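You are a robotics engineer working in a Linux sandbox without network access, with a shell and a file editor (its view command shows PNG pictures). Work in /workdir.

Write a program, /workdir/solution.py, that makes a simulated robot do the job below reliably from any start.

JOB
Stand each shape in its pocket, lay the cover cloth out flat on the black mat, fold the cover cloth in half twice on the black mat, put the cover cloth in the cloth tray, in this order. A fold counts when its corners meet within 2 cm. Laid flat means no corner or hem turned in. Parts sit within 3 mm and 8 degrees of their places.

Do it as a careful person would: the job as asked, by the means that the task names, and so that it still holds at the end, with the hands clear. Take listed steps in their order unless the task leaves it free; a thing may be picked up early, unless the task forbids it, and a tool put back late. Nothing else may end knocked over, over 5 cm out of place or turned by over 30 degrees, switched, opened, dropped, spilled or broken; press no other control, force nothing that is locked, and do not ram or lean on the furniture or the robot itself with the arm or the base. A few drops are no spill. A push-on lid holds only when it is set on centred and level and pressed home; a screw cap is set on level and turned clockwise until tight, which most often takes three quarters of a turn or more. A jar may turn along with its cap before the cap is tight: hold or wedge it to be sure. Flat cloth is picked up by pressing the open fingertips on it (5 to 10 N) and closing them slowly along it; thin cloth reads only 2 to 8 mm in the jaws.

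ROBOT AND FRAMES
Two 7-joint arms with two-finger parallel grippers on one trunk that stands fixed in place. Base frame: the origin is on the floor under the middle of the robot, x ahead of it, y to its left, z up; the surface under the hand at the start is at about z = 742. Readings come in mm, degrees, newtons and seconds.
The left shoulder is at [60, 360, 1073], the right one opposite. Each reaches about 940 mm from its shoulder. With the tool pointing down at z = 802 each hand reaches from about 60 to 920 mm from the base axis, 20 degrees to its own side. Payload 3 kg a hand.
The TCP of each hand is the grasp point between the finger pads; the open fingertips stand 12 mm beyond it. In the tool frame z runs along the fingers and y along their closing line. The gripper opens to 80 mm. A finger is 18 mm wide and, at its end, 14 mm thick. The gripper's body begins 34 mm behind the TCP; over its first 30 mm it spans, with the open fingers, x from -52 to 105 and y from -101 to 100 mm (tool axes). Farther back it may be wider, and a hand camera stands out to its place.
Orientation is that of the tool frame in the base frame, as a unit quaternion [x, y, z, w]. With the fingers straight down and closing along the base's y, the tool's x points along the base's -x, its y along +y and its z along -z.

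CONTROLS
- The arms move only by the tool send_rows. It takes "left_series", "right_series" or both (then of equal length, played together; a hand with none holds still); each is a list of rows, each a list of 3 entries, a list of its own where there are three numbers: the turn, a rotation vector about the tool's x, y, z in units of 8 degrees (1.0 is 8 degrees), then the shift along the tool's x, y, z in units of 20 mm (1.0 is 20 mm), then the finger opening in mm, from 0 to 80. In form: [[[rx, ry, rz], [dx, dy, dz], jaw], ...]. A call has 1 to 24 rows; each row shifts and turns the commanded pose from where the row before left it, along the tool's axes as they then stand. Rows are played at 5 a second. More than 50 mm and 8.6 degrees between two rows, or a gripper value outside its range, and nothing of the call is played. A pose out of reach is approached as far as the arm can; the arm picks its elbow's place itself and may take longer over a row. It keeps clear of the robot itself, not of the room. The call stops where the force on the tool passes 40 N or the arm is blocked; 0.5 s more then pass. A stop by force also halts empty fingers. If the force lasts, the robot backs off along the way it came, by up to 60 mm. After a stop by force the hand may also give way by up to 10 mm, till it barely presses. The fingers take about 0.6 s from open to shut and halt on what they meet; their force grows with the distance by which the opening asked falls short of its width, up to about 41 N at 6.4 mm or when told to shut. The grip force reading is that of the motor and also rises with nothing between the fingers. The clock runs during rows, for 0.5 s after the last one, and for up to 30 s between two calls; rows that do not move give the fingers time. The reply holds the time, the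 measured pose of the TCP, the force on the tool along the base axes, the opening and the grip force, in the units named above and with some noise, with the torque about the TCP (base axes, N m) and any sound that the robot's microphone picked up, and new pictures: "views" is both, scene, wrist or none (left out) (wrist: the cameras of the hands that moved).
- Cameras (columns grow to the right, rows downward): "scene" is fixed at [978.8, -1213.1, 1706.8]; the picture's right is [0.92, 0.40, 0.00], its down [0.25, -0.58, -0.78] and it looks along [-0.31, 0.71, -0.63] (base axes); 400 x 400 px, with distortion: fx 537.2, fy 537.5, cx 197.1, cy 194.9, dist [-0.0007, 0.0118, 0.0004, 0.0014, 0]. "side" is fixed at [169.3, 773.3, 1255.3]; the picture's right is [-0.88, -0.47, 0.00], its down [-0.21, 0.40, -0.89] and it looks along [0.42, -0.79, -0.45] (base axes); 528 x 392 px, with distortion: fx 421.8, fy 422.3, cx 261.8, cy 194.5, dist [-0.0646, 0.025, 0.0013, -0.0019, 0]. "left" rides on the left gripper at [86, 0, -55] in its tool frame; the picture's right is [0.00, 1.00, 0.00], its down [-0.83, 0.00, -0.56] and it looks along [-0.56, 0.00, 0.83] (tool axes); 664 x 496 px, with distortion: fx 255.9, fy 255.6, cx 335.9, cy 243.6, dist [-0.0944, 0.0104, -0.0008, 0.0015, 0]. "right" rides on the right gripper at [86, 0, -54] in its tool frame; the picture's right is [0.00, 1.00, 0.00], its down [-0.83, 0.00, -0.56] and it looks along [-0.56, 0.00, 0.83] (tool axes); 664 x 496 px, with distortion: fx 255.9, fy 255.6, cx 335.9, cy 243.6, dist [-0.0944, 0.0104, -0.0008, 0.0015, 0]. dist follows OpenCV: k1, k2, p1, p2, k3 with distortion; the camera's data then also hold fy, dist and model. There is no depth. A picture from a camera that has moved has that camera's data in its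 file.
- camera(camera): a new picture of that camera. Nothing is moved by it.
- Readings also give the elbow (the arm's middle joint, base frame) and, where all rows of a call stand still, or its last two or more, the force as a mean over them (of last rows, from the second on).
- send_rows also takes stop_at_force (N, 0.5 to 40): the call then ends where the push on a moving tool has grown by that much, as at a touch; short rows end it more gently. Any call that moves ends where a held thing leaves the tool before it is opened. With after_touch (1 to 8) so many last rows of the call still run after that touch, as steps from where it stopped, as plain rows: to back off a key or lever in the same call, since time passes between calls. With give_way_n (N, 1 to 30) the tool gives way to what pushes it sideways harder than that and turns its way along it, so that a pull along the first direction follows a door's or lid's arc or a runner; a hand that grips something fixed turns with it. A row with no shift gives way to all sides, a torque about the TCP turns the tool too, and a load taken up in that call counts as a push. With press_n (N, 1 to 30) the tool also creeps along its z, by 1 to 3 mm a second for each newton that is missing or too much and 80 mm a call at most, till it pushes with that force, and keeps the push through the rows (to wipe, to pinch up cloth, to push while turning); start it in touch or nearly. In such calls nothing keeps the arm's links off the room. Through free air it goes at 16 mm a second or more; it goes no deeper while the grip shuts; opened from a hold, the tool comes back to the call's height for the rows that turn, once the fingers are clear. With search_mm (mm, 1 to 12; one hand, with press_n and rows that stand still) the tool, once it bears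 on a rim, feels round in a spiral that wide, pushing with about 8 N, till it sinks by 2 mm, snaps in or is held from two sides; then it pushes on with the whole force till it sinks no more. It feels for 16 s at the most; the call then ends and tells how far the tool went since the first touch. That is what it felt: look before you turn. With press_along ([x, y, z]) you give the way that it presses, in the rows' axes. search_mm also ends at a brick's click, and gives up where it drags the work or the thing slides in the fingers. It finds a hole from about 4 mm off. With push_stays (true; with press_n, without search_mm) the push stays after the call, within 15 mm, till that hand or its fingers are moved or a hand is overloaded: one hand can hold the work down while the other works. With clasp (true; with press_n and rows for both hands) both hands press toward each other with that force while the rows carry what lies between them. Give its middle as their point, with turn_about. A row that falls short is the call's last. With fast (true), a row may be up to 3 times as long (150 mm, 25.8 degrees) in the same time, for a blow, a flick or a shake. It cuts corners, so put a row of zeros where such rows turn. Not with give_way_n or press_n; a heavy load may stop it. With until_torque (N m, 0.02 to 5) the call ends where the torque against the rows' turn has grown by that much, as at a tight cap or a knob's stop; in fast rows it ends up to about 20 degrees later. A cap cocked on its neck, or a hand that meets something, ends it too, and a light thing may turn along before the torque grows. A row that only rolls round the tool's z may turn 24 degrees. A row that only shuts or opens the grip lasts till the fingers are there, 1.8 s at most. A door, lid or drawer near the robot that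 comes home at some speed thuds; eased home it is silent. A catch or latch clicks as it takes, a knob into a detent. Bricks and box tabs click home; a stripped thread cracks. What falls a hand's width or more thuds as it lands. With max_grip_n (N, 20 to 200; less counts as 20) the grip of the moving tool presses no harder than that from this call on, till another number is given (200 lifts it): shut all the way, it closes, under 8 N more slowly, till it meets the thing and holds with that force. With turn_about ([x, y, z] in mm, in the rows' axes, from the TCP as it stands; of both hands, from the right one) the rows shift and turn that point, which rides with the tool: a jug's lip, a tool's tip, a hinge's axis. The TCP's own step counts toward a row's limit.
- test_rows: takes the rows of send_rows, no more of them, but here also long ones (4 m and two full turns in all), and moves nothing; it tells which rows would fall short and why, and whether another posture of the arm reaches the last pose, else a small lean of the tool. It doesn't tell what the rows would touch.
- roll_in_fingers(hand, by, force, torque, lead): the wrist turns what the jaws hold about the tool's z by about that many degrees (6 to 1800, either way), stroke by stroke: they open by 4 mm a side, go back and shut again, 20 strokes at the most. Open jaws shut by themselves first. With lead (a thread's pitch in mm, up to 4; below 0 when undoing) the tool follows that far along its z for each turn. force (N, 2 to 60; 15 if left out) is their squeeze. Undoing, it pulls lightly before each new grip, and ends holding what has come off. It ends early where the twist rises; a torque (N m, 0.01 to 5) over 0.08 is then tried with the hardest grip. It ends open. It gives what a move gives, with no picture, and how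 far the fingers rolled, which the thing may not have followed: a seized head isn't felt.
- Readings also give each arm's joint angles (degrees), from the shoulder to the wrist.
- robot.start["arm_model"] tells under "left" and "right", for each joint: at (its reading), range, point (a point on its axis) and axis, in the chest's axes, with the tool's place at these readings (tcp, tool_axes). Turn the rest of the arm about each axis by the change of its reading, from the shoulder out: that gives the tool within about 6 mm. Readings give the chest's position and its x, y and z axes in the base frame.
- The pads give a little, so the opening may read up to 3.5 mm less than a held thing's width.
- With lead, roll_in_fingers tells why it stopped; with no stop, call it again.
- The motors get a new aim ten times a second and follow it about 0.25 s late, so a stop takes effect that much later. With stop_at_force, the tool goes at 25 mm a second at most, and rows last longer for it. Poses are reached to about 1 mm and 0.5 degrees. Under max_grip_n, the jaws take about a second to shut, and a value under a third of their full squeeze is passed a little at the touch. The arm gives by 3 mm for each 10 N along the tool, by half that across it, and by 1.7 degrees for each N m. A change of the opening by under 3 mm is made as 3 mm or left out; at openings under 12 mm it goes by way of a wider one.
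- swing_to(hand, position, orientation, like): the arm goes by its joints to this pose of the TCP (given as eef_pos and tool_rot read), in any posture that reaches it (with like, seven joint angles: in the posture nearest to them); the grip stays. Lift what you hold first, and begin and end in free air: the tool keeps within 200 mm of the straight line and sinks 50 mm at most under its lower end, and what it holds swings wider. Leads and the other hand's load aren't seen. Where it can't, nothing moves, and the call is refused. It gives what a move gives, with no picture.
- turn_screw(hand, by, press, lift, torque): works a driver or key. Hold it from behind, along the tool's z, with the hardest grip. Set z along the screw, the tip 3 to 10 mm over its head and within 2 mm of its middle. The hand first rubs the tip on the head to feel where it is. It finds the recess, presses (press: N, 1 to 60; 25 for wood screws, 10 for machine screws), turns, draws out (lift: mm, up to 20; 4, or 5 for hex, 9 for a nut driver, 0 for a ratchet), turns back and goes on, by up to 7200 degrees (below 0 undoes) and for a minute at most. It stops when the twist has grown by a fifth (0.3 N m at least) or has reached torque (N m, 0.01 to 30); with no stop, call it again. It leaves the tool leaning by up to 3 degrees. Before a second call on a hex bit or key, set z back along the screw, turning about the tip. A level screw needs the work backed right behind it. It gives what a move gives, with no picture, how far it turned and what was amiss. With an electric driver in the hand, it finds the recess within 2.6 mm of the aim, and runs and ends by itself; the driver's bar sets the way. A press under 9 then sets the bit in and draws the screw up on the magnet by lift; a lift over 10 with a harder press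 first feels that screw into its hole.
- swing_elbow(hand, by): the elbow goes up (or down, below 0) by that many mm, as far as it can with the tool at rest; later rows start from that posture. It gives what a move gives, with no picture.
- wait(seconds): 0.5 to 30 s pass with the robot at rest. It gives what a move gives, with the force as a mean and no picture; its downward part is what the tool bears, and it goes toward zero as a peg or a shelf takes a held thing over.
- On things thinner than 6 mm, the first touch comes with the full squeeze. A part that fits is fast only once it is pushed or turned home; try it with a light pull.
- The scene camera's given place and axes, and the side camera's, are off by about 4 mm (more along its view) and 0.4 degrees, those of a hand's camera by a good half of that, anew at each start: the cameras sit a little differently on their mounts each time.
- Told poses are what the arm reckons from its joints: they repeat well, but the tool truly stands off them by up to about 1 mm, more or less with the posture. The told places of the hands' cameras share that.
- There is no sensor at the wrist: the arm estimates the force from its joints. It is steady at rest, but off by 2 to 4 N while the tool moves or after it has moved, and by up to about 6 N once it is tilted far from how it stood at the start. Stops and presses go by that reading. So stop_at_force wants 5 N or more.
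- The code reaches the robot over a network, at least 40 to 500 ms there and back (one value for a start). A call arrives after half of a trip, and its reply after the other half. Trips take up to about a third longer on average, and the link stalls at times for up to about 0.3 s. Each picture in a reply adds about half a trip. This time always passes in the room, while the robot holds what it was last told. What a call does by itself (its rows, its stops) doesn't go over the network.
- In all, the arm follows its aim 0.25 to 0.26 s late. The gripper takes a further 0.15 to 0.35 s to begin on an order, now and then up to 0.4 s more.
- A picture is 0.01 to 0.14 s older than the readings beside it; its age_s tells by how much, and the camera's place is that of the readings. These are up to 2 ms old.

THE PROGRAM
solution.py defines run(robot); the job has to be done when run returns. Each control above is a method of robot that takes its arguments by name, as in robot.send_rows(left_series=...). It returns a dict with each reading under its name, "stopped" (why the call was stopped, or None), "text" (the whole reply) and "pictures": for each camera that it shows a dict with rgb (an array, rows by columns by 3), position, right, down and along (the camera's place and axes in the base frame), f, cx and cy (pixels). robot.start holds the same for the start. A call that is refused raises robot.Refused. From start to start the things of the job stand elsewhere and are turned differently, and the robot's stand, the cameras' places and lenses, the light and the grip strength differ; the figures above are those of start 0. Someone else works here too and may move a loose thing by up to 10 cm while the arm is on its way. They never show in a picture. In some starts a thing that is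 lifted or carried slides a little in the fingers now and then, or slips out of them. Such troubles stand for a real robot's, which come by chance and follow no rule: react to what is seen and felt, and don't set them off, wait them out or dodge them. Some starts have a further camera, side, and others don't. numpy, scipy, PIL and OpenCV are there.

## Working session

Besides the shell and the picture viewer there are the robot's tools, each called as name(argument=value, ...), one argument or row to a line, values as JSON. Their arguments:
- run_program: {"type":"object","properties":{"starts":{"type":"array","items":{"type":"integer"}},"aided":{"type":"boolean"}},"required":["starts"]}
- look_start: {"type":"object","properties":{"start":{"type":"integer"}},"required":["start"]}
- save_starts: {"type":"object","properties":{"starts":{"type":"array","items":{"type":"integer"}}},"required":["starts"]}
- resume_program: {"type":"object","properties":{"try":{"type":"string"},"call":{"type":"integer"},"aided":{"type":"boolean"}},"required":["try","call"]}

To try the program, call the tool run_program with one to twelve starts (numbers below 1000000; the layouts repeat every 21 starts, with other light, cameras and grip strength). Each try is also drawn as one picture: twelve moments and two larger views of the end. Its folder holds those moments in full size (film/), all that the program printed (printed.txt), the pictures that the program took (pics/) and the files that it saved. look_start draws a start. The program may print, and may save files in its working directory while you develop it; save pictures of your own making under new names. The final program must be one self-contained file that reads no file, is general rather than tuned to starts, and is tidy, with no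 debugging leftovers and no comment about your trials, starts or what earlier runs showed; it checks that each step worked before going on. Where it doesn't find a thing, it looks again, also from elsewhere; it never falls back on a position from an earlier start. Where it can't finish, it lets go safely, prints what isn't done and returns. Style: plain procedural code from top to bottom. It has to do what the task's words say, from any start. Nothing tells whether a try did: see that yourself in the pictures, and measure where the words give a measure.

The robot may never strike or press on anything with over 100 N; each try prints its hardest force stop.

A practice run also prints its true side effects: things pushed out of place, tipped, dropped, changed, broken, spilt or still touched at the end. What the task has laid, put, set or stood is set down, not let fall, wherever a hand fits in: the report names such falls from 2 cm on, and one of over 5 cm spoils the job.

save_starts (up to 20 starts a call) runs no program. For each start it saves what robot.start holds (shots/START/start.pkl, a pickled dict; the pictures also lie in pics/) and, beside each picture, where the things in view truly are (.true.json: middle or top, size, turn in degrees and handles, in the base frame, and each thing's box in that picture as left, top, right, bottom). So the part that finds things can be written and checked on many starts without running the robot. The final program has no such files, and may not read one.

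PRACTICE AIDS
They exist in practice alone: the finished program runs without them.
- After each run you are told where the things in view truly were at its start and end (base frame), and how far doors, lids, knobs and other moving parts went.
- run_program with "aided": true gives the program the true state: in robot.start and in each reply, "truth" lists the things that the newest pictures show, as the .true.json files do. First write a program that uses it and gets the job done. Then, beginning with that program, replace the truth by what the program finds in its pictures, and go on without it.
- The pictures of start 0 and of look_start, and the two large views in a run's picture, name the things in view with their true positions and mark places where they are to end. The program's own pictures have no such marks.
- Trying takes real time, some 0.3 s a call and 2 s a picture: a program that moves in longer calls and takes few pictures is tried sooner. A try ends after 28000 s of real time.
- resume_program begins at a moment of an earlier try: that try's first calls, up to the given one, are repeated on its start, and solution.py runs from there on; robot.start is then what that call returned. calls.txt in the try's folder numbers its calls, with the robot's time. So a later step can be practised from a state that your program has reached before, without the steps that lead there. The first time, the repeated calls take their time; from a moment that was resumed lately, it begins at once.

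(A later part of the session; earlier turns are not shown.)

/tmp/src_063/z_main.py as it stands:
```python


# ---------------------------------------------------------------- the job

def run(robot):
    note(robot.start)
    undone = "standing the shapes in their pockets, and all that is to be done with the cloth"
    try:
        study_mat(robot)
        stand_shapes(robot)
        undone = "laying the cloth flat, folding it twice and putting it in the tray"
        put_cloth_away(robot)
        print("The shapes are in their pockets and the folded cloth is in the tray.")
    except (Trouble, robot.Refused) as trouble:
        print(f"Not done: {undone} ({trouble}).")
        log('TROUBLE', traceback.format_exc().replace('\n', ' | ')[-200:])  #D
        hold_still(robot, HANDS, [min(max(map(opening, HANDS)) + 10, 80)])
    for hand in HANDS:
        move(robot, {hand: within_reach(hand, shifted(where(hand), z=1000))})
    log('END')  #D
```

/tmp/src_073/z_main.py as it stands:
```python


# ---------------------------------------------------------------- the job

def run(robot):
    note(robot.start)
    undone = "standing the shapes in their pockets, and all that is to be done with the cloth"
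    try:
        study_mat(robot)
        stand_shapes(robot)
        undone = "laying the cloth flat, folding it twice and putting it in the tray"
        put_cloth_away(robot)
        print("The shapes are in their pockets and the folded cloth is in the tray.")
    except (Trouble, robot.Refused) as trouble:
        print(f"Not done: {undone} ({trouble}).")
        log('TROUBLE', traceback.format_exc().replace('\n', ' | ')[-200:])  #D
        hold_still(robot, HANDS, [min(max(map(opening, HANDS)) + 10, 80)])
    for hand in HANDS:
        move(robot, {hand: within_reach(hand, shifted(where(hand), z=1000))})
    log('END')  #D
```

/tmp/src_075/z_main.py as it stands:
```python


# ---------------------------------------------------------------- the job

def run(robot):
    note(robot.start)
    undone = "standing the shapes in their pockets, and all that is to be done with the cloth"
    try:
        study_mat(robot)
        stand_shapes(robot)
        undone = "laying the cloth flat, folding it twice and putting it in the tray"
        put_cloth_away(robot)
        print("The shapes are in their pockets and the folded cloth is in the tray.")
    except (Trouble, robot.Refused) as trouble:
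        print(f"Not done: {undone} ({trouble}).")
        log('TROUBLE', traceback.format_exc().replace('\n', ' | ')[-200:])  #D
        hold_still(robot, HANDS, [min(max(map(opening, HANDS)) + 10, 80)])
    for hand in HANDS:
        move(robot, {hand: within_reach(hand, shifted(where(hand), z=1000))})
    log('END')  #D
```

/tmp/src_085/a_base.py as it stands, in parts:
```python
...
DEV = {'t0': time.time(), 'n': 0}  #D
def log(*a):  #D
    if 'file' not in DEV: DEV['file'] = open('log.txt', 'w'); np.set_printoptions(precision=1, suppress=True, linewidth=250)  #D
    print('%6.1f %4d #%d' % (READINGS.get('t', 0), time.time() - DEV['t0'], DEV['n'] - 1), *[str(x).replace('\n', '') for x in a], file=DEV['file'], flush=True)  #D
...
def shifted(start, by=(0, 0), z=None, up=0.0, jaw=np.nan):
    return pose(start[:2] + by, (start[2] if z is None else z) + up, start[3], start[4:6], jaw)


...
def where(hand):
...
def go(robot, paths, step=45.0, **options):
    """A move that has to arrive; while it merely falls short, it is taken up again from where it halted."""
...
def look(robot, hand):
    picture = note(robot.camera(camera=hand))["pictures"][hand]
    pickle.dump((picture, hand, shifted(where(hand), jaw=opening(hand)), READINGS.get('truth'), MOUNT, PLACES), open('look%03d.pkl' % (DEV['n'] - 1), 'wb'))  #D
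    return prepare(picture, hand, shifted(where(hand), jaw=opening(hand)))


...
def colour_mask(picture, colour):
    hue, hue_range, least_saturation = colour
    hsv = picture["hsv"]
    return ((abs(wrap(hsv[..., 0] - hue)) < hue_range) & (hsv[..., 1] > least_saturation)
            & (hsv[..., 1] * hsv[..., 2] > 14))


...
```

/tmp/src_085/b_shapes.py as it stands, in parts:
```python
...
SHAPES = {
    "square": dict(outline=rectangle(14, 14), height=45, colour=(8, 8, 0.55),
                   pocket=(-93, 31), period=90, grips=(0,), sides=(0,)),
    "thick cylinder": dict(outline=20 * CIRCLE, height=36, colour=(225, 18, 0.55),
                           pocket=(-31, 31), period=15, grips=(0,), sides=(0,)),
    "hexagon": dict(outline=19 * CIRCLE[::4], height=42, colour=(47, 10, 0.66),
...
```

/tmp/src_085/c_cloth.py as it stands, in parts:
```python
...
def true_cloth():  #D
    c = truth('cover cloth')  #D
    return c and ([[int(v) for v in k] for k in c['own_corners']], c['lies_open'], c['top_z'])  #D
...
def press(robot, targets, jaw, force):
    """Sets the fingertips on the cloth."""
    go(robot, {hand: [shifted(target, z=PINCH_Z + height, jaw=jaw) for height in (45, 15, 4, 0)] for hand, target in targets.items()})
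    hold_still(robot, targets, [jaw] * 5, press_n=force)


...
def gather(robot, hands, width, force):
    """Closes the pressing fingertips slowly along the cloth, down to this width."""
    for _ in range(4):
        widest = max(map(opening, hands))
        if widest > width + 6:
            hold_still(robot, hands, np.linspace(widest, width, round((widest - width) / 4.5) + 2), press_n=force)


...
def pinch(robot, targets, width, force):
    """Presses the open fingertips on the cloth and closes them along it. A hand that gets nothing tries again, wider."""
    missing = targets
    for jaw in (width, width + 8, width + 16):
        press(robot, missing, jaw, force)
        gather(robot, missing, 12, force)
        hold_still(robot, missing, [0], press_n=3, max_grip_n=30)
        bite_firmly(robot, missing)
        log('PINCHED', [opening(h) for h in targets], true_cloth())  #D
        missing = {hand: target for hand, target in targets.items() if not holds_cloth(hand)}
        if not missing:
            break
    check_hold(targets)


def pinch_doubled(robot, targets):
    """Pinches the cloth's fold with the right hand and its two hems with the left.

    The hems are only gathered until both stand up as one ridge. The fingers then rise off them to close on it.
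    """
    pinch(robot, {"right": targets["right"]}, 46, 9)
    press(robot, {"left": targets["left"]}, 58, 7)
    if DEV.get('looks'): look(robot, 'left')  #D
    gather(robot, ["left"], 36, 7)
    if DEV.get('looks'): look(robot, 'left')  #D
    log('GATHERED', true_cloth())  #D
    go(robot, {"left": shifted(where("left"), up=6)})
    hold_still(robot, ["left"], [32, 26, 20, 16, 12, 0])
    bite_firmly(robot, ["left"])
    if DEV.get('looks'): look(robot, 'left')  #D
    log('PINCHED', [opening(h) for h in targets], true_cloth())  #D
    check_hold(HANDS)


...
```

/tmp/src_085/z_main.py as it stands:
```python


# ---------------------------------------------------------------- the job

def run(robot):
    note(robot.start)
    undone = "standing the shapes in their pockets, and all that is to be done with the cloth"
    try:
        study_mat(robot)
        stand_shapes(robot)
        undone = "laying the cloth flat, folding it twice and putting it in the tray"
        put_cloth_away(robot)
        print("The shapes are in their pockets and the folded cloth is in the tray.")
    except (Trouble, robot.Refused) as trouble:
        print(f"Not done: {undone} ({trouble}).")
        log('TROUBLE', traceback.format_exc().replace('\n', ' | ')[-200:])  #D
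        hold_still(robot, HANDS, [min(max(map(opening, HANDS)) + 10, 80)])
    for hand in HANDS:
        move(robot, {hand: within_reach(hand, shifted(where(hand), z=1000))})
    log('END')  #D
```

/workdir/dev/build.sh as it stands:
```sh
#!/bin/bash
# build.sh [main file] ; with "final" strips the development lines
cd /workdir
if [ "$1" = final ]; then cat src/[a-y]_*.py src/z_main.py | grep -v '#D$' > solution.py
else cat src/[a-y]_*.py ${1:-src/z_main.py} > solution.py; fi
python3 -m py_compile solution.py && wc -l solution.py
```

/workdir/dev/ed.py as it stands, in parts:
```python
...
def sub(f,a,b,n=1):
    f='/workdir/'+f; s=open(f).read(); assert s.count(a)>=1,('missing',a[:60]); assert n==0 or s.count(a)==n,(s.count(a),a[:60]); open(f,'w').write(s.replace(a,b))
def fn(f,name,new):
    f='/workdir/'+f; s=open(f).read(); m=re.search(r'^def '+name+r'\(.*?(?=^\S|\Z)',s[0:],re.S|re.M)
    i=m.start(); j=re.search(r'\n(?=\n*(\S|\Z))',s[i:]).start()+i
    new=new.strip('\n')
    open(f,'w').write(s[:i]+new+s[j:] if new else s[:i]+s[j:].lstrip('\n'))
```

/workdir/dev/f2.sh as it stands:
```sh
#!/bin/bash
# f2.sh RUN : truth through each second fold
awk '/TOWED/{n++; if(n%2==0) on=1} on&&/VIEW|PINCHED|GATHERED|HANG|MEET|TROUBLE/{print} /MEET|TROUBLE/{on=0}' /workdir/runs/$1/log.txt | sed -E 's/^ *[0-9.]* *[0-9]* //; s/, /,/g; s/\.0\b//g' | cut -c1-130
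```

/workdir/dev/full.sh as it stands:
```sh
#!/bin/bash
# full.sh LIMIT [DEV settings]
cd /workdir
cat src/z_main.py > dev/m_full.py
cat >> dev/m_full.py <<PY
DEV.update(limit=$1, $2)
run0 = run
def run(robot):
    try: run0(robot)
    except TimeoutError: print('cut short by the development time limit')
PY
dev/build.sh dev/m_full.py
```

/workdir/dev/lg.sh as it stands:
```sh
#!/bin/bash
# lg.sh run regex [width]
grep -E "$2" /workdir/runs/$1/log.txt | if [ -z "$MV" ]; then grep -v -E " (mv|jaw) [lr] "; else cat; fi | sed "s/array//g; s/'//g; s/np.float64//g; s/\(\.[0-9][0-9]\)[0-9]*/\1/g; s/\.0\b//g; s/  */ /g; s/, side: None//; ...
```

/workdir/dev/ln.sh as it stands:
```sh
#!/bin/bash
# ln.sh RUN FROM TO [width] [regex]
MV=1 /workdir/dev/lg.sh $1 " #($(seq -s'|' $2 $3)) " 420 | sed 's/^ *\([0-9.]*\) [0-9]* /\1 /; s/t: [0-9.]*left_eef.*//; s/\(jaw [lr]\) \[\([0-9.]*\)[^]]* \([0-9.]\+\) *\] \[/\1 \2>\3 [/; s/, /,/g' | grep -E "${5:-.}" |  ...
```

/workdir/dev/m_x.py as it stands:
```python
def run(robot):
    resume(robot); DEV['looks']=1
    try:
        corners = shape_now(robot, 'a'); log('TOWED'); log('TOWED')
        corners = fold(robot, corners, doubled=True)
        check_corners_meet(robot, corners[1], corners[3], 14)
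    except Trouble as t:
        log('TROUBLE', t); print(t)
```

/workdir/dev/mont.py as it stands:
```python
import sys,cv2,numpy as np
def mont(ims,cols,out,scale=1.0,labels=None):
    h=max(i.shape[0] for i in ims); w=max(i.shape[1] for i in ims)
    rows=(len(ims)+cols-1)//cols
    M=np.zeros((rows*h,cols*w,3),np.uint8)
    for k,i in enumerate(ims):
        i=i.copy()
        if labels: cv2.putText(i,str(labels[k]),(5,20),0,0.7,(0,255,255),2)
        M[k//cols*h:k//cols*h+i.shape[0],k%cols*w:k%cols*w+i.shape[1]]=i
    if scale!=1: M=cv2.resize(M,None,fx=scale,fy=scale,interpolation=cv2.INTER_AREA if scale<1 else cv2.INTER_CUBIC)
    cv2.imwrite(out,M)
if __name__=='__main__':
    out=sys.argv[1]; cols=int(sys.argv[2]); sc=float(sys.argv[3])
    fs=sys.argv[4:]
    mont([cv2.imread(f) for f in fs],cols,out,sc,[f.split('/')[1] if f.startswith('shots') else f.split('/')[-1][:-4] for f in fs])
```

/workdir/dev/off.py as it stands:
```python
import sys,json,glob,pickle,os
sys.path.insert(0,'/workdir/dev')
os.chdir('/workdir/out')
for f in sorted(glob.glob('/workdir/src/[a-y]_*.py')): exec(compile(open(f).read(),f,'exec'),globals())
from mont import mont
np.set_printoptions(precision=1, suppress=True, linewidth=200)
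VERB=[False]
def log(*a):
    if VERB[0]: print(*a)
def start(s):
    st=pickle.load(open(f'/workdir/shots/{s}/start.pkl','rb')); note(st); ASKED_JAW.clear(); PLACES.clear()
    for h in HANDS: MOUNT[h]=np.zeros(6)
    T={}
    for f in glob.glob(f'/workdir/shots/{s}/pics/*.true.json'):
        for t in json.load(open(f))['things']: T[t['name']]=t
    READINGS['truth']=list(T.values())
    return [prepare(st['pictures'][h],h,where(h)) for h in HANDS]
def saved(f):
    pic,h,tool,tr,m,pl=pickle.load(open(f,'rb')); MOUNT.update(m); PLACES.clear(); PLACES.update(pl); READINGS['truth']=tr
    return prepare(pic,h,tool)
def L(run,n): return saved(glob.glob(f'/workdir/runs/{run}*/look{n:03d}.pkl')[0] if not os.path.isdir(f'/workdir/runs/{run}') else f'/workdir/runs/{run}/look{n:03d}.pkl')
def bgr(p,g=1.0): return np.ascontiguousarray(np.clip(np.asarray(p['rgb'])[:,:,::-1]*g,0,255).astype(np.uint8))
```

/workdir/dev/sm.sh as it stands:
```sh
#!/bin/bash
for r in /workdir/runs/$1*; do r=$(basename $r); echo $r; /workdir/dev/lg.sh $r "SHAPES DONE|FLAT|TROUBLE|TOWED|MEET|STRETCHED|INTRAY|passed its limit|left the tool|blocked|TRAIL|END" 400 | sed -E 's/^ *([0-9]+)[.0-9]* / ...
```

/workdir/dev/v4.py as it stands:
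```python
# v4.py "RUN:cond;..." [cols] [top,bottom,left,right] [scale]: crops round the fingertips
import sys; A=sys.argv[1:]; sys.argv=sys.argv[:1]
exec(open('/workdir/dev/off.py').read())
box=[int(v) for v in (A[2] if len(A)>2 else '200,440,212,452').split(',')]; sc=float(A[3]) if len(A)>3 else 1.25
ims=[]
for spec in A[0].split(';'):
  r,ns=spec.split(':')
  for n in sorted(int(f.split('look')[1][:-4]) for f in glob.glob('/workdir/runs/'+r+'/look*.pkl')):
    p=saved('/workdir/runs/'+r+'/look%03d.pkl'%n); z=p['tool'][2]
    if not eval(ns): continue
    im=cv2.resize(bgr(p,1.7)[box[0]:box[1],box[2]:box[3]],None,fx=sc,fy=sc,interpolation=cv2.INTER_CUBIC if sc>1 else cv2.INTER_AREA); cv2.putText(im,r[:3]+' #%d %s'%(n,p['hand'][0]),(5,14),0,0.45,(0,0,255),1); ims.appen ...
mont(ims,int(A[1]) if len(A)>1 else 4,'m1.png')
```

View /workdir/out/m1.png

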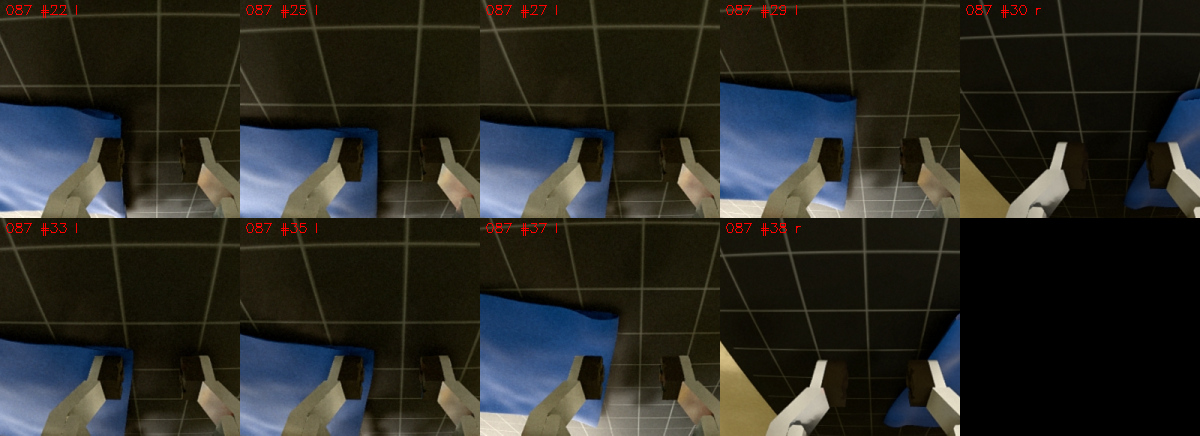

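```bash
cd /workdir; dev/ln.sh 087_start9 12 28 190 "mv|jaw|stop" | head -30
```

```text
290.6 #12 mv l [679,44,759,-89,0,-3,58] err [ 0.5 -0.9 -0.2 -0.1 0.2 0.1] F [-1.3,0.3,1.6] w 58.2 0.1 q [8,54,22,90,-23,40,-50] 
292.2 #13 jaw l 58>58 [679.6,42.5,756.5] F [-2.9,1,7.2] w 58.2 0.9 
295.5 #14 jaw l 58.2>36. [679.7,42,756.5] F [-0.9,0,6.6] w 35.2 0.9 
296.3 #15 mv l [680,42,762,-89,0,-3,36] err [-0.3 1.3 -2.9 0. 0. 0. ] F [-0.5,-1,0.7] w 34.9 0 q [8,54,22,90,-23,40,-50] 
299.2 #16 jaw l 32>0 [679.6,42.1,761.3] F [-0.8,0.3,3.8] w 3.5 30.2 
304.6 #17 mv l [411,44,955,-90,0,-3,0] err [-0.1 0.6 -2.1 0. -0.2 -0.1] F [-0.6,0.2,0.6] w 3.2 28.4 q [1,-4,40,142,9,39,-55] 
304.6 #17 mv r [411,-121,955,90,0,3,0] err [-0. 0.2 -1.4 -0.1 0.1 0.2] F [-2.1,-0.1,-0.2] w 2.6 34.4 q [-2,-14,36,151,17,39,-69] 
311.5 #19 mv l [690,44,768,-90,0,-3,0] err [ 0.5 -0.5 1.5 -0.1 0.2 0.2] F [-1.5,0.6,3.4] w 3.2 28.6 q [8,54,22,87,-23,42,-52] 
311.5 #19 mv r [690,-121,768,90,0,3,0] err [-1.2 0.6 0.3 -0.1 -0.1 -0. ] F [-1.7,-1.1,0.4] w 2.6 34 q [1,49,21,96,-21,38,-58] 
312.6 #20 jaw l [32] [690.2,43.6,768.4] F [-0.2,0.1,1.2] w 32.3 0 
312.6 #20 jaw r [32] [688.6,-120.9,768] F [-0.7,-1,-0.7] w 32.3 0.2 
314 #21 mv l [736,44,774,-90,0,-3,32] err [-0.2 0.1 0.6 0. -0.1 -0.1] F [-1.2,0.3,1.1] w 32.3 0.1 q [9,61,22,73,-22,49,-56] 
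314 #21 mv r [735,-121,774,90,0,3,32] err [ 0.7 -0.2 -1. 0. -0.1 0.1] F [-1,1.3,-0.5] w 32.3 0 q [2,55,21,84,-20,44,-61] 
315.7 #23 mv l [728,44,761,-90,0,-3,32] err [ 0.3 -0.2 -0.1 0. 0.1 0.1] F [0.1,0.6,0.6] w 32.3 0.1 q [9,61,22,75,-22,47,-55] 
315.7 #23 mv r [727,-121,761,90,0,3,32] err [ 1.1 0.6 4.4 0. 0.1 -0.1] F [0.5,-1,7.1] w 32.3 0.1 q [2,55,20,85,-20,43,-60] 
317.3 #24 jaw l 32>32 [728.4,43.5,758.3] F [-0.6,-0.6,5.4] w 32.3 0.2 
317.3 #24 jaw r 32>32 [727.9,-121.2,766] F [-0.5,-0.8,6.1] w 32.3 0 
318.7 #26 mv l [753,44,758,-90,0,-3,32] err [-0.4 0. -0.2 -0. 0. 0. ] F [-1.6,-1.2,5.1] w 32.3 0.3 q [10,66,22,65,-22,52,-57] 
318.7 #26 mv r [753,-121,766,90,0,3,32] err [-1.1 0.7 -6.2 -0. -0.1 0.1] F [-2.4,-0.3,1.5] w 32.3 0 q [3,59,20,77,-20,46,-62] 
319.7 #28 mv l [753,44,790,-90,0,-3,32] err [ 0.1 -0.1 -1.4 0. 0.2 0.1] F [-0.2,0.9,2.3] w 32.3 0.1 q [10,62,22,68,-21,53,-57] 
319.7 #28 mv r [752,-120,790,90,0,3,32] err [-0.2 -0.5 0.7 0. 0.1 -0.1] F [-0.8,-2.6,1] w 32.3 0.1 q [3,56,21,79,-19,48,-62] 
```

```bash
cd /workdir; dev/ln.sh 087_start9 29 38 230 "mv|jaw|stop" | head -12; grep -m2 "stop" runs/087_start9/log.txt | cut -c1-260; grep -m1 "stops so" runs/077_start9/log.txt | cut -c1-100
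```

```text
321.7 #31 mv l [753,43,761,-90,0,-3,32] err [-0.2 0. -0.8 0. -0.2 0. ] F [-1.2,-0.2,2] w 32.3 0.1 q [10,65,21,66,-21,51,-57] 
321.7 #31 mv r [752,-121,761,90,0,3,32] err [-0.4 0.1 0.1 0. 0. 0. ] F [-0.5,0.5,0.8] w 32.3 0.1 q [3,59,20,78,-20,46,-62] 
323.2 #32 jaw l 32>32 [753.4,43.5,758.2] F [-1,1.4,4.3] w 32.3 0.4 
323.2 #32 jaw r 32>32 [751.4,-120,754.8] F [0.1,-1,1.6] w 32.3 0.1 
324.9 #34 stopped: stopped in row 4 (right hand): the force on the tool passed its limit at 40 N (the readings are from after the stop); th
324.9 #34 mv l [778,44,758,-90,0,-3,32] err [-4.8 -0.6 0.3 0. -0.1 -0.1] F [-0.7,0.3,2.4] w 32.3 0.2 q [12,71,21,55,-20,56,-60] stops so far: 1,the hardest at 40 Nstopped in row 4 (right hand): the force on the tool passed its lim
324.9 #34 mv r [776,-120,755,90,0,3,32] err [-3.5 -0.3 0. -0. 0. 0. ] F [-1.7,-0.3,0] w 32.3 0 q [4,64,20,69,-19,50,-64] stops so far: 1,the hardest at 40 Nstopped in row 4 (right hand): the force on the tool passed its limit at 4
326.5 #36 mv l [774,43,790,-90,0,-3,32] err [ 0.1 0.2 -0.6 0. 0. 0. ] F [0.3,-0.1,1.8] w 32.3 0.1 q [11,67,22,58,-20,57,-60] stops so far: 1,the hardest at 40 N 
326.5 #36 mv r [773,-120,790,90,0,3,32] err [ 0.9 0.3 -0.6 0. 0. 0. ] F [-1.7,-1,0.6] w 32.3 0.1 q [4,60,20,71,-19,52,-64] stops so far: 1,the hardest at 40 N 

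 324.9  320 #34    stopped: stopped in row 4 (right hand): the force on the tool passed its limit at 40 N (the readings are from after the stop); th
 324.9  320 #34   mv l [778, 44, 758, -90, 0, -3, 32] err [-4.8 -0.6  0.3  0.  -0.1 -0.1] F [-0.7, 0.3, 2.4] w 32.3 0.2 q [12, 71, 21, 55, -20, 56, -60] stops so far: 1, the hardest at 40 Nstopped in row 4 (right hand): the force on the tool passed its limit a
```

```bash
cd /workdir; cat > /tmp/e.py <<'EOF'
import sys; sys.path.insert(0,'dev')
from ed import *
fn('src/c_cloth.py','pinch_doubled','''
def pinch_doubled(robot, targets):
    """Pinches the cloth's fold with the right hand and its two hems with the left.

    The lower hem only starts to rise with the upper one between fingers that are well apart. Once both stand up as one
    ridge, it is pinched from close by, so that neither hem is taken up more than the other.
    """
    pinch(robot, {"right": targets["right"]}, 46, 9)
    press(robot, {"left": targets["left"]}, 58, 7)
    gather(robot, ["left"], 44, 7)
    if DEV.get('looks'): look(robot, 'left')  #D
    log('GATHERED', true_cloth())  #D
    go(robot, {"left": shifted(where("left"), up=8)})
    pinch(robot, {"left": targets["left"]}, 32, 6)
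    if DEV.get('looks'): look(robot, 'left')  #D
''')
sub('src/c_cloth.py','''        gather(robot, missing, 12, force)
''','''        if DEV.get('looks') and width == 32: look(robot, 'left')  #D
        gather(robot, missing, 12, force)
''')
EOF
python3 /tmp/e.py; dev/rs.sh 077_start9 163 dev/m_x.py
```

```text
1798 solution.py
```

resume_program(
  try="077_start9",
  call=163,
  aided=true,
)

```text
start 9: the program ran to its end; ended at 334 s after 37 calls; force stops 0; side effects: none; picture: runs/088_start9/film.png
truly, at the start (base frame, mm): shape board middle [791.0, 302.0, 750.0], turned 121.0 degrees; square prism middle [570.0, 311.0, 762.0], turned 44.0 degrees; thick cylinder middle [508.0, 276.0, 758.0], turned -99.0 degrees; hexagonal prism middle [573.0, 213.0, 761.0], turned 175.0 degrees; triangular prism middle [495.0, 375.0, 760.0], turned 155.0 degrees; thin cylinder middle [636.0, 219.0, 765.0], turned -152.0 degrees; flat slab middle [487.0, 205.0, 758.0], turned -113.0 degrees; diamond prism middle [555.0, 457.0, 760.0], turned 86.0 degrees; oval prism middle [597.0, 374.0, 759.0], turned -108.0 degrees; cover cloth middle [673.0, -42.0, 763.0], its own corners [[542.0, -13.0, 752.0], [644.0, -115.0, 743.0], [698.0, -39.0, 797.0], [692.0, 82.0, 743.0]], 28% lying open; black mat top [680.0, -70.0, 742.0], turned -90.0 degrees; cloth tray top [708.0, -458.0, 744.0], turned -81.0 degrees; cloth tray middle [708.0, -458.0, 757.0], turned -81.0 degrees
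truly, at the end (base frame, mm): shape board middle [791.0, 302.0, 750.0], turned 121.0 degrees; square prism middle [570.0, 311.0, 762.0], turned 44.0 degrees; thick cylinder middle [508.0, 276.0, 758.0], turned -99.0 degrees; hexagonal prism middle [573.0, 213.0, 761.0], turned 175.0 degrees; triangular prism middle [495.0, 375.0, 760.0], turned 155.0 degrees; thin cylinder middle [636.0, 219.0, 765.0], turned -152.0 degrees; flat slab middle [487.0, 205.0, 758.0], turned -113.0 degrees; diamond prism middle [555.0, 457.0, 760.0], turned 86.0 degrees; oval prism middle [597.0, 374.0, 759.0], turned -108.0 degrees; cover cloth middle [614.0, -36.0, 745.0], its own corners [[524.0, 54.0, 751.0], [525.0, 51.0, 745.0], [525.0, 48.0, 744.0], [533.0, 54.0, 743.0]], 25% lying open; black mat top [680.0, -70.0, 742.0], turned -90.0 degrees; cloth tray top [708.0, -458.0, 744.0], turned -81.0 degrees
```

```bash
cd /workdir; dev/f2.sh 088_start9 | head -30;  python3 dev/v4.py "088_start9:z<850" 4 "170,420,170,500" 0.9
```

```text
#11 PINCHED [2.6] ([[497,36,750],[498,34,743],[867,38,743],[860,42,743]],0.48,758)
#15 GATHERED ([[504,42,749],[504,39,743],[862,42,743],[855,45,743]],0.47,760)
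#21 PINCHED [3.5] ([[513,49,749],[513,47,743],[853,51,743],[845,54,743]],0.46,760)
#24 HANG ([[395,50,773],[404,45,769],[409,48,767],[413,48,773]],0.05,957) [-0.3,-1.7,2.3]
#34 VIEW ([[524,54,751],[525,51,745],[525,48,744],[533,54,743]],0.25,759)
#37 MEET 3.6654817395667987 [524.2  57.2] [521.6  54.7] (12,[[1,-3,-6],[1,-6,-7],[9,0,-8]])
```

View /workdir/out/m1.png

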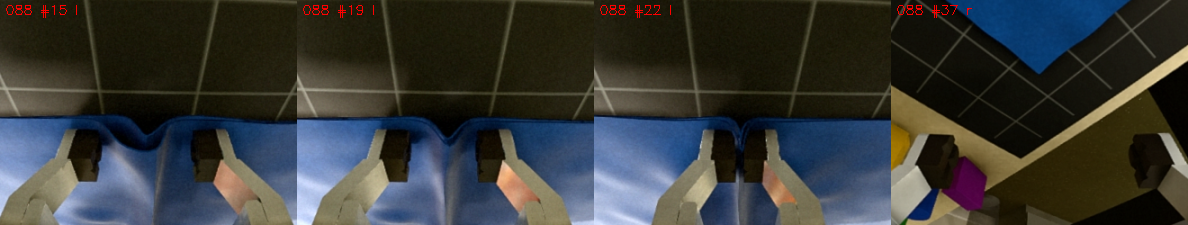

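```bash
cd /workdir; cp -r src /tmp/src_089; dev/full.sh 2000 "looks=1"
```

```text
1804 solution.py
```

run_program(
  starts=[45,46],
  aided=true,
)

```text
start 45: the program ran to its end; ended at 911 s after 521 calls; force stops 0; side effects: cover cloth is still touched; picture: runs/089_start45/film.png
truly, at the start (base frame, mm): shape board middle [800.0, 294.0, 750.0], turned -6.0 degrees; square prism middle [454.0, 169.0, 762.0], turned 92.0 degrees; thick cylinder middle [556.0, 293.0, 758.0], turned -72.0 degrees; hexagonal prism middle [573.0, 365.0, 761.0], turned -162.0 degrees; triangular prism middle [355.0, 214.0, 760.0], turned 18.0 degrees; thin cylinder middle [444.0, 274.0, 765.0], turned 112.0 degrees; flat slab middle [420.0, 372.0, 758.0], turned -19.0 degrees; diamond prism middle [483.0, 380.0, 760.0], turned -74.0 degrees; oval prism middle [499.0, 451.0, 759.0], turned 85.0 degrees; cover cloth middle [560.0, -111.0, 763.0], its own corners [[511.0, 2.0, 743.0], [481.0, -145.0, 758.0], [596.0, -145.0, 792.0], [633.0, -44.0, 743.0]], 23% lying open; black mat top [580.0, -70.0, 742.0], turned -90.0 degrees; cloth tray top [510.0, -473.0, 744.0], turned -79.0 degrees
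truly, at the end (base frame, mm): shape board middle [797.0, 295.0, 750.0], turned -5.0 degrees; square prism middle [706.0, 334.0, 768.0], turned 175.0 degrees; thick cylinder middle [768.0, 328.0, 764.0], turned -79.0 degrees; hexagonal prism middle [831.0, 323.0, 767.0], turned -125.0 degrees; triangular prism middle [885.0, 315.0, 766.0], turned 115.0 degrees; thin cylinder middle [701.0, 271.0, 771.0], turned 129.0 degrees; flat slab middle [764.0, 267.0, 764.0], turned -5.0 degrees; diamond prism middle [825.0, 261.0, 766.0], turned 175.0 degrees; oval prism middle [886.0, 255.0, 765.0], turned -4.0 degrees; cover cloth middle [579.0, -60.0, 1059.0], its own corners [[552.0, -225.0, 1117.0], [573.0, 84.0, 1105.0], [571.0, 83.0, 1107.0], [565.0, -222.0, 1115.0]], 18% lying open; black mat top [580.0, -70.0, 742.0], turned -90.0 degrees; cloth tray top [510.0, -473.0, 744.0], turned -79.0 degrees
Starting over with the cloth: the fold is not neat
Starting over with the cloth: the fold is not neat
cut short by the development time limit

start 46: the program ran to its end; ended at 1337 s after 538 calls; force stops 0; side effects: none; picture: runs/089_start46/film.png
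truly, at the start (base frame, mm): shape board middle [776.0, 224.0, 751.0], turned -78.0 degrees; square prism middle [557.0, 443.0, 762.0], turned 117.0 degrees; thick cylinder middle [495.0, 468.0, 758.0], turned 71.0 degrees; hexagonal prism middle [462.0, 387.0, 761.0], turned 28.0 degrees; triangular prism middle [579.0, 207.0, 760.0], turned 153.0 degrees; thin cylinder middle [520.0, 244.0, 765.0], turned 76.0 degrees; flat slab middle [574.0, 278.0, 758.0], turned 119.0 degrees; diamond prism middle [652.0, 263.0, 760.0], turned 177.0 degrees; oval prism middle [528.0, 357.0, 759.0], turned -115.0 degrees; cover cloth middle [628.0, -87.0, 763.0], its own corners [[503.0, -56.0, 743.0], [588.0, -166.0, 743.0], [630.0, -120.0, 788.0], [655.0, 23.0, 743.0]], 25% lying open; black mat top [630.0, -70.0, 742.0], turned -90.0 degrees; cloth tray top [580.0, -492.0, 744.0], turned -82.0 degrees; cloth tray middle [580.0, -492.0, 757.0], turned -82.0 degrees
truly, at the end (base frame, mm): shape board middle [780.0, 274.0, 750.0], turned -90.0 degrees; square prism middle [811.0, 367.0, 768.0], turned 90.0 degrees; thick cylinder middle [810.0, 304.0, 764.0], turned 57.0 degrees; hexagonal prism middle [812.0, 242.0, 767.0], turned 31.0 degrees; triangular prism middle [807.0, 178.0, 766.0], turned 150.0 degrees; thin cylinder middle [748.0, 366.0, 771.0], turned 68.0 degrees; flat slab middle [748.0, 304.0, 764.0], turned 90.0 degrees; diamond prism middle [749.0, 243.0, 766.0], turned 90.0 degrees; oval prism middle [749.0, 182.0, 765.0], turned -92.0 degrees; cover cloth middle [628.0, -87.0, 763.0], its own corners [[503.0, -56.0, 743.0], [588.0, -166.0, 743.0], [630.0, -120.0, 788.0], [655.0, 23.0, 743.0]], 25% lying open; cloth tray top [580.0, -492.0, 744.0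], turned -82.0 degrees; cloth tray middle [580.0, -492.0, 757.0], turned -82.0 degrees
Looking again: the thick cylinder is not rightly in the fingers
Looking again: the hexagon is not seen in its pocket
Looking again: the board is not where it was dragged
Looking again: the square is not seen in its pocket
Looking again: the square is not seen in its pocket
Looking again: the square is not seen in its pocket
Looking again: the fingers closed on nothing
Looking again: the fingers closed on nothing
Looking again: a hand did not get to its place
Looking again: the hexagon is not seen in its pocket
Not done: standing the shapes in their pockets, and all that is to be done with the cloth (not all shapes are in their pockets with the board in its place).
```

```bash
cd /workdir; dev/sm.sh 089 | head -70; for r in 089_start45 089_start46; do dev/f2.sh $r | head -8; done
```

```text
089_start45

219 313 #141 SHAPES DONE
228 327 #149 F  [212. 105 215 177] 44 207 S254
269 464 #171 F  [316 289 218 315] 51 537 S266
309 565 #192 F  [329 356 347 362] 54 849 S336
348 675 #213 F  [322 369 323 374] 3 859 S346
380 772 #233 FLAT? draw [280 364 290 374] 7 [123 -11]
400 804 #246 FLAT? draw [378. 361 370 371] 11 [ 2 -1]
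400 804 #246 F  [378. 361 370 371] 11 975
454 968 #270 F 374  [196 391 181 368] 25
454 968 #270 TROUBLE the fold is not neat
476 990 #284 F  [195. 391. 183 369] 25 509 S343
514 1100 #305 F  [314 352 115 393] 35 530 S357
549 1182 #325 F  [367 345 227 379] 41 733 S312
581 1244 #345 F  [324 367 320 367] 13 843 S347
620 1326 #366 FLAT? draw [291 372 290 372] 16 [118 3]
640 1354 #378 FLAT? draw [376 369 373 372] 16 [ 4 -0]
640 1354 #378 F  [376 369 373 372] 16 988 S345
678 1428 #399 F  [325 367 323 378] 6 864 S343
714 1511 #420 FLAT? draw [291 371 288 374] 5 [119 -2]
738 1549 #433 FLAT? draw [380 368 371 373] 8 [ 3 -1]
738 1549 #433 F  [380 368 371 373] 8 994
779 1653 #452 F 374  [185. 377 188 375. ] 5
795 1678 #458 TOWED 0, 754)
805 1700 #463 TOWED 0, 756)
813 1710 #470 F 187  [376. 189 376 183. ] 6
868 1917 #499 F 187  [177 225 240 186] 50
868 1917 #499 TROUBLE the fold is not neat
890 1938 #513 F  [176 226 242 186] 52 285
089_start46

75 95 #32 stopped: stopped in row 4 (left hand): the held thing left the tool; 
78 97 #33 TROUBLE the thick cylinder is not rightly in the fingers
207 258 #105 TROUBLE the hexagon is not seen in its pocket
328 418 #169 TROUBLE the board is not where it was dragged
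493 647 #256 TROUBLE the square is not seen in its pocket
624 836 #297 TROUBLE the square is not seen in its pocket
749 1027 #341 TROUBLE the square is not seen in its pocket
1038 1402 #421 TROUBLE the fingers closed on nothing
1115 1506 #442 TROUBLE the fingers closed on nothing
1235 1669 #484 TROUBLE a hand did not get to its place
1330 1762 #535 TROUBLE the hexagon is not seen in its pocket
1330 1762 #535 TROUBLE ne 1165, in stand_shapes | raise Trouble("not all shapes are in their pockets with the board in its place") | <run_path>.Troubl
1336 1766 #538 END
#470 VIEW ([[772,47,743],[766,51,746],[396,57,743],[402,56,743]],0.51,756)
#475 PINCHED [3.2] ([[771,32,743],[765,36,746],[398,42,743],[404,42,743]],0.48,760)
#479 GATHERED ([[766,37,743],[760,41,746],[404,48,743],[410,47,743]],0.47,762)
#486 PINCHED [2] ([[757,45,743],[751,48,746],[411,54,744],[414,51,743]],0.46,762)
#489 HANG ([[304,-53,714],[317,40,770],[319,37,768],[282,-59,717]],0.1,955) [0.6,-0.3,-0.8]
#499 VIEW ([[370,-88,743],[429,53,743],[421,50,743],[366,-77,743]],0.29,767)
#499 TROUBLE the fold is not neat
```

```bash
cd /workdir; dev/lg.sh 089_start46 "TRANSFER|TROUBLE|DRAG|JUMP|dragged|RAISE|CENTRE|stopped|SEARCHED" 400 | sed -E 's/^ *[0-9.]* *[0-9]* //; s/\.[0-9]+//g; s/np.float64//g' | cut -c1-135 | grep -v "left the tool\|push on\|a touch" | head -90
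```

```text
#26 TRANSFER thick cylinder 16 (240, 90, 0) (300, 90, 0)
#33 TROUBLE the thick cylinder is not rightly in the fingers
#43 TRANSFER slab 16 (90, 90, 0) (270, 90, 0)
#52 stopped: stopped in row 8 (left hand): the force on the tool changed by as much as was asked; 
#55 CENTRE slab [-0 -0 0] 1 true [ -0 0 0. 1. 747. ]
#55 TRANSFER oval 16 (180, 90, 0) (0, 90, 0)
#64 stopped: stopped in row 6 (left hand): the force on the tool changed by as much as was asked; 
#65 SEARCHED oval [-0 -0 1 -0 -0 -0. ]
#68 CENTRE oval [-0 -0 -6] 0 true [ -1. 0 -5. 1. 748. ]
#75 CENTRE oval [1 0. 5] 0 true [ 1. 0 1. 1. 748. ]
#81 TRANSFER diamond 16 (211, 90, 0) (211, 90, 0)
#90 stopped: stopped in row 8 (left hand): the force on the tool changed by as much as was asked; 
#93 CENTRE diamond [-0 0 -0] 0 true [ -0 0 0. 1. 747. ]
#93 TRANSFER hexagon 16 (210, 90, 0) (330, 90, 0)
#102 stopped: stopped in row 8 (left hand): the force on the tool changed by as much as was asked; 
#105 TROUBLE the hexagon is not seen in its pocket
#117 CENTRE hexagon [ -0 2. -28] 2 true [ 0 -0 0. 1. 747. ]
#124 CENTRE hexagon [-0 1 -2] 2 true [ -0 0 8. 0. 748. ]
#124 TRANSFER thick cylinder 16 (240, 90, 0) (315, 90, 0)
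#133 stopped: stopped in row 9 (left hand): the force on the tool changed by as much as was asked; 
#136 CENTRE thick cylinder [-0. 0 0. ] 0 true [ 0 0 -4. 1. 747. ]
#136 TRANSFER square 16 (180, 90, 0) (270, 90, 0)
#145 stopped: stopped in row 8 (left hand): the force on the tool changed by as much as was asked; 
#148 CENTRE square [1. 0 0] 0 true [ 1 0 0. 1. 746. ]
#148 TRANSFER thin cylinder 16 (180, 90, 0) (300, 90, 0)
#157 stopped: stopped in row 8 (left hand): the force on the tool changed by as much as was asked; 
#160 CENTRE thin cylinder [ 0 -0 0. ] 0 true [ 1 0 -6. 1. 746. ]
#160 DRAG [776 223 282] [776 273 267] -0 square (90, -90, 0)
#169 BOARD dragged [799 277 281] 0 [787, 270, 751] -86
#169 TROUBLE the board is not where it was dragged
#179 CENTRE square [-0 -0 -4] 0 true [ -0 0 -5. 0. 746. ]
#186 CENTRE square [-0 -0 -0] 0 true [ -0 0 0. 0. 746. ]
#186 DRAG [786 269 274. ] [766 289 274. ] 5 square (180, -90, 0)
#195 BOARD dragged [774 285 278] 0 [775, 285, 750] -82
#196 CENTRE square [-0 -0 -4] 0 true [ -0 -0 -3. 0. 746. ]
#196 TRANSFER triangle 16 (330, -90, 0) (90, -90, 0)
#205 stopped: stopped in row 8 (left hand): the force on the tool changed by as much as was asked; 
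#208 CENTRE triangle [0 0 0] 0 true [ 1 0 1. 0. 746. ]
#218 DRAG [774 285 278] [775 259 270] 4 oval (180, -90, 0)
#224 stopped: stopped in row 4 (left hand): the force on the tool changed by as much as was asked; 
#227 BOARD dragged [773. 281 277] 0 [773, 281, 750] -82
#228 CENTRE oval [ 0. -0 -1] 0 true [ -0 0 -3. 0. 746. ]
#228 DRAG [772 281 277] [775 259 270] 9 triangle (330, 90, 0)
#234 stopped: stopped in row 4 (left hand): the force on the tool changed by as much as was asked; 
#237 BOARD dragged [782. 275 269] 0 [782, 274, 750] -90
#238 CENTRE triangle [-1. -2 1] 0 true [ -1 -1 0. 0. 746. ]
#245 CENTRE triangle [-0 0 0] 0 true [ -0 0 0. 0. 746. ]
#245 DRAG [781 275. 269] [775 259 270] 11 square (270, 90, 0)
#255 BOARD dragged [781 274 270] 0 [781, 274, 750] -90
#256 TROUBLE the square is not seen in its pocket
#270 RAISE hexagon 90 0 [ -7 -13 -2 -8 -6 -12 -inf -inf]
#274 CENTRE square [-1 -1 -0] 0 true [ -1. 0. 0. 0. 746.]
#286 DRAG [781 274 270. ] [775 259 270] 11 square (270, 90, 0)
#296 BOARD dragged [780 274 270] 0 [780, 274, 750] -90
#297 TROUBLE the square is not seen in its pocket
#311 CENTRE square [-1 -1 -0] 0 true [ -1. -1. 0. 0. 746.]
#318 CENTRE square [ 0 -0 0] 0 true [ 1. 1. 0. 0. 746.]
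#330 DRAG [780 274 270] [775 259 270] 11 square (270, 90, 0)
#340 BOARD dragged [779. 274 270. ] 0 [779, 274, 750] -90
#341 TROUBLE the square is not seen in its pocket
#356 RAISE hexagon 180 0 [ -inf -inf -6 -12 -4 -10 -5 -inf]
#360 CENTRE square [-1 -1 -0] 0 true [ -1. -1. 0. 0. 746.]
#367 CENTRE square [ 0 -0 0] 0 true [ 1. 0. 0. 0. 746.]
#381 TRANSFER hexagon 6 (150, 90, 0) None
#397 RAISE hexagon 90 0 [-0. -6 4 -1 1 -4 3. -3]
#414 RAISE hexagon 270 0 [ -inf -inf -0 -6 -6 -12 0 -inf]
#416 RAISE hexagon 270 0 [-11 -17 2 -4. -10. -16 3 -inf]
#421 TROUBLE the fingers closed on nothing
#435 RAISE hexagon 270 0 [ 0 -6. 5 -0 -1 -7 7. 0]
#437 TRANSFER hexagon 16 (210, 90, 0) None
#442 TROUBLE the fingers closed on nothing
#456 TRANSFER hexagon 1 (150, 90, 0) None
#458 TRANSFER hexagon -0 (210, 90, 0) None
#460 RAISE hexagon 270 0 [ 7 -inf -inf -inf 7 1 11 -inf]
#462 TRANSFER hexagon 12 (90, 90, 0) None
#464 RAISE hexagon 180 0 [-inf -inf 3 -2 6 -inf 4 -inf]
#466 TRANSFER hexagon 15 (390, 90, 0) None
#468 RAISE hexagon 180 0 [-inf -inf 2 -3 6 -inf 3 -inf]
#470 TRANSFER hexagon 15 (390, 90, 0) None
#472 RAISE hexagon 180 0 [-inf -inf 2 -3 6 -inf 3 -inf]
#474 TRANSFER hexagon 15 (390, 90, 0) None
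#476 RAISE hexagon 180 0 [-inf -inf 2 -3 7. -inf 3 -inf]
#478 TRANSFER hexagon 15 (210, -90, 0) None
#480 RAISE hexagon 90 0 [-inf -inf 2 -3 7 -inf 3 -inf]
#484 stopped: stopped in row 4 (left hand): the force on the tool changed by as much as was asked; 
#484 TROUBLE a hand did not get to its place
#487 RAISE hexagon 270 0 [-inf -inf 10 4 9 -inf 10 -inf]
#495 stopped: stopped in row 5 (left hand): the force on the tool changed by as much as was asked; 
#499 RAISE hexagon 270 0 [-inf -inf -inf 10 4 11 5 18 10 4]
#507 stopped: stopped in row 8 (left hand): the force on the tool changed by as much as was asked; 
```

```bash
cd /workdir; cat > /tmp/t.py <<'EOF'
import sys; sys.argv=sys.argv[:1]
exec(open('/workdir/dev/off.py').read())
ims=[]
for n in (105,169,256,460):
    p=saved('/workdir/runs/089_start46/look%03d.pkl'%n)
    im=bgr(p,1.0)
    for name,c in (('hexagon',(255,0,0)),('square',(255,255,0))):
        m=colour_mask(p,SHAPES[name]['colour']).astype(np.uint8)
        cv2.drawContours(im,cv2.findContours(m,cv2.RETR_EXTERNAL,cv2.CHAIN_APPROX_NONE)[0],-1,c,1)
    cv2.putText(im,str(n),(5,20),0,0.7,(0,0,255),2); ims.append(im[:420,40:620])
mont(ims,2,'m1.png')
EOF
python3 /tmp/t.py
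```

```text
(no output)
```

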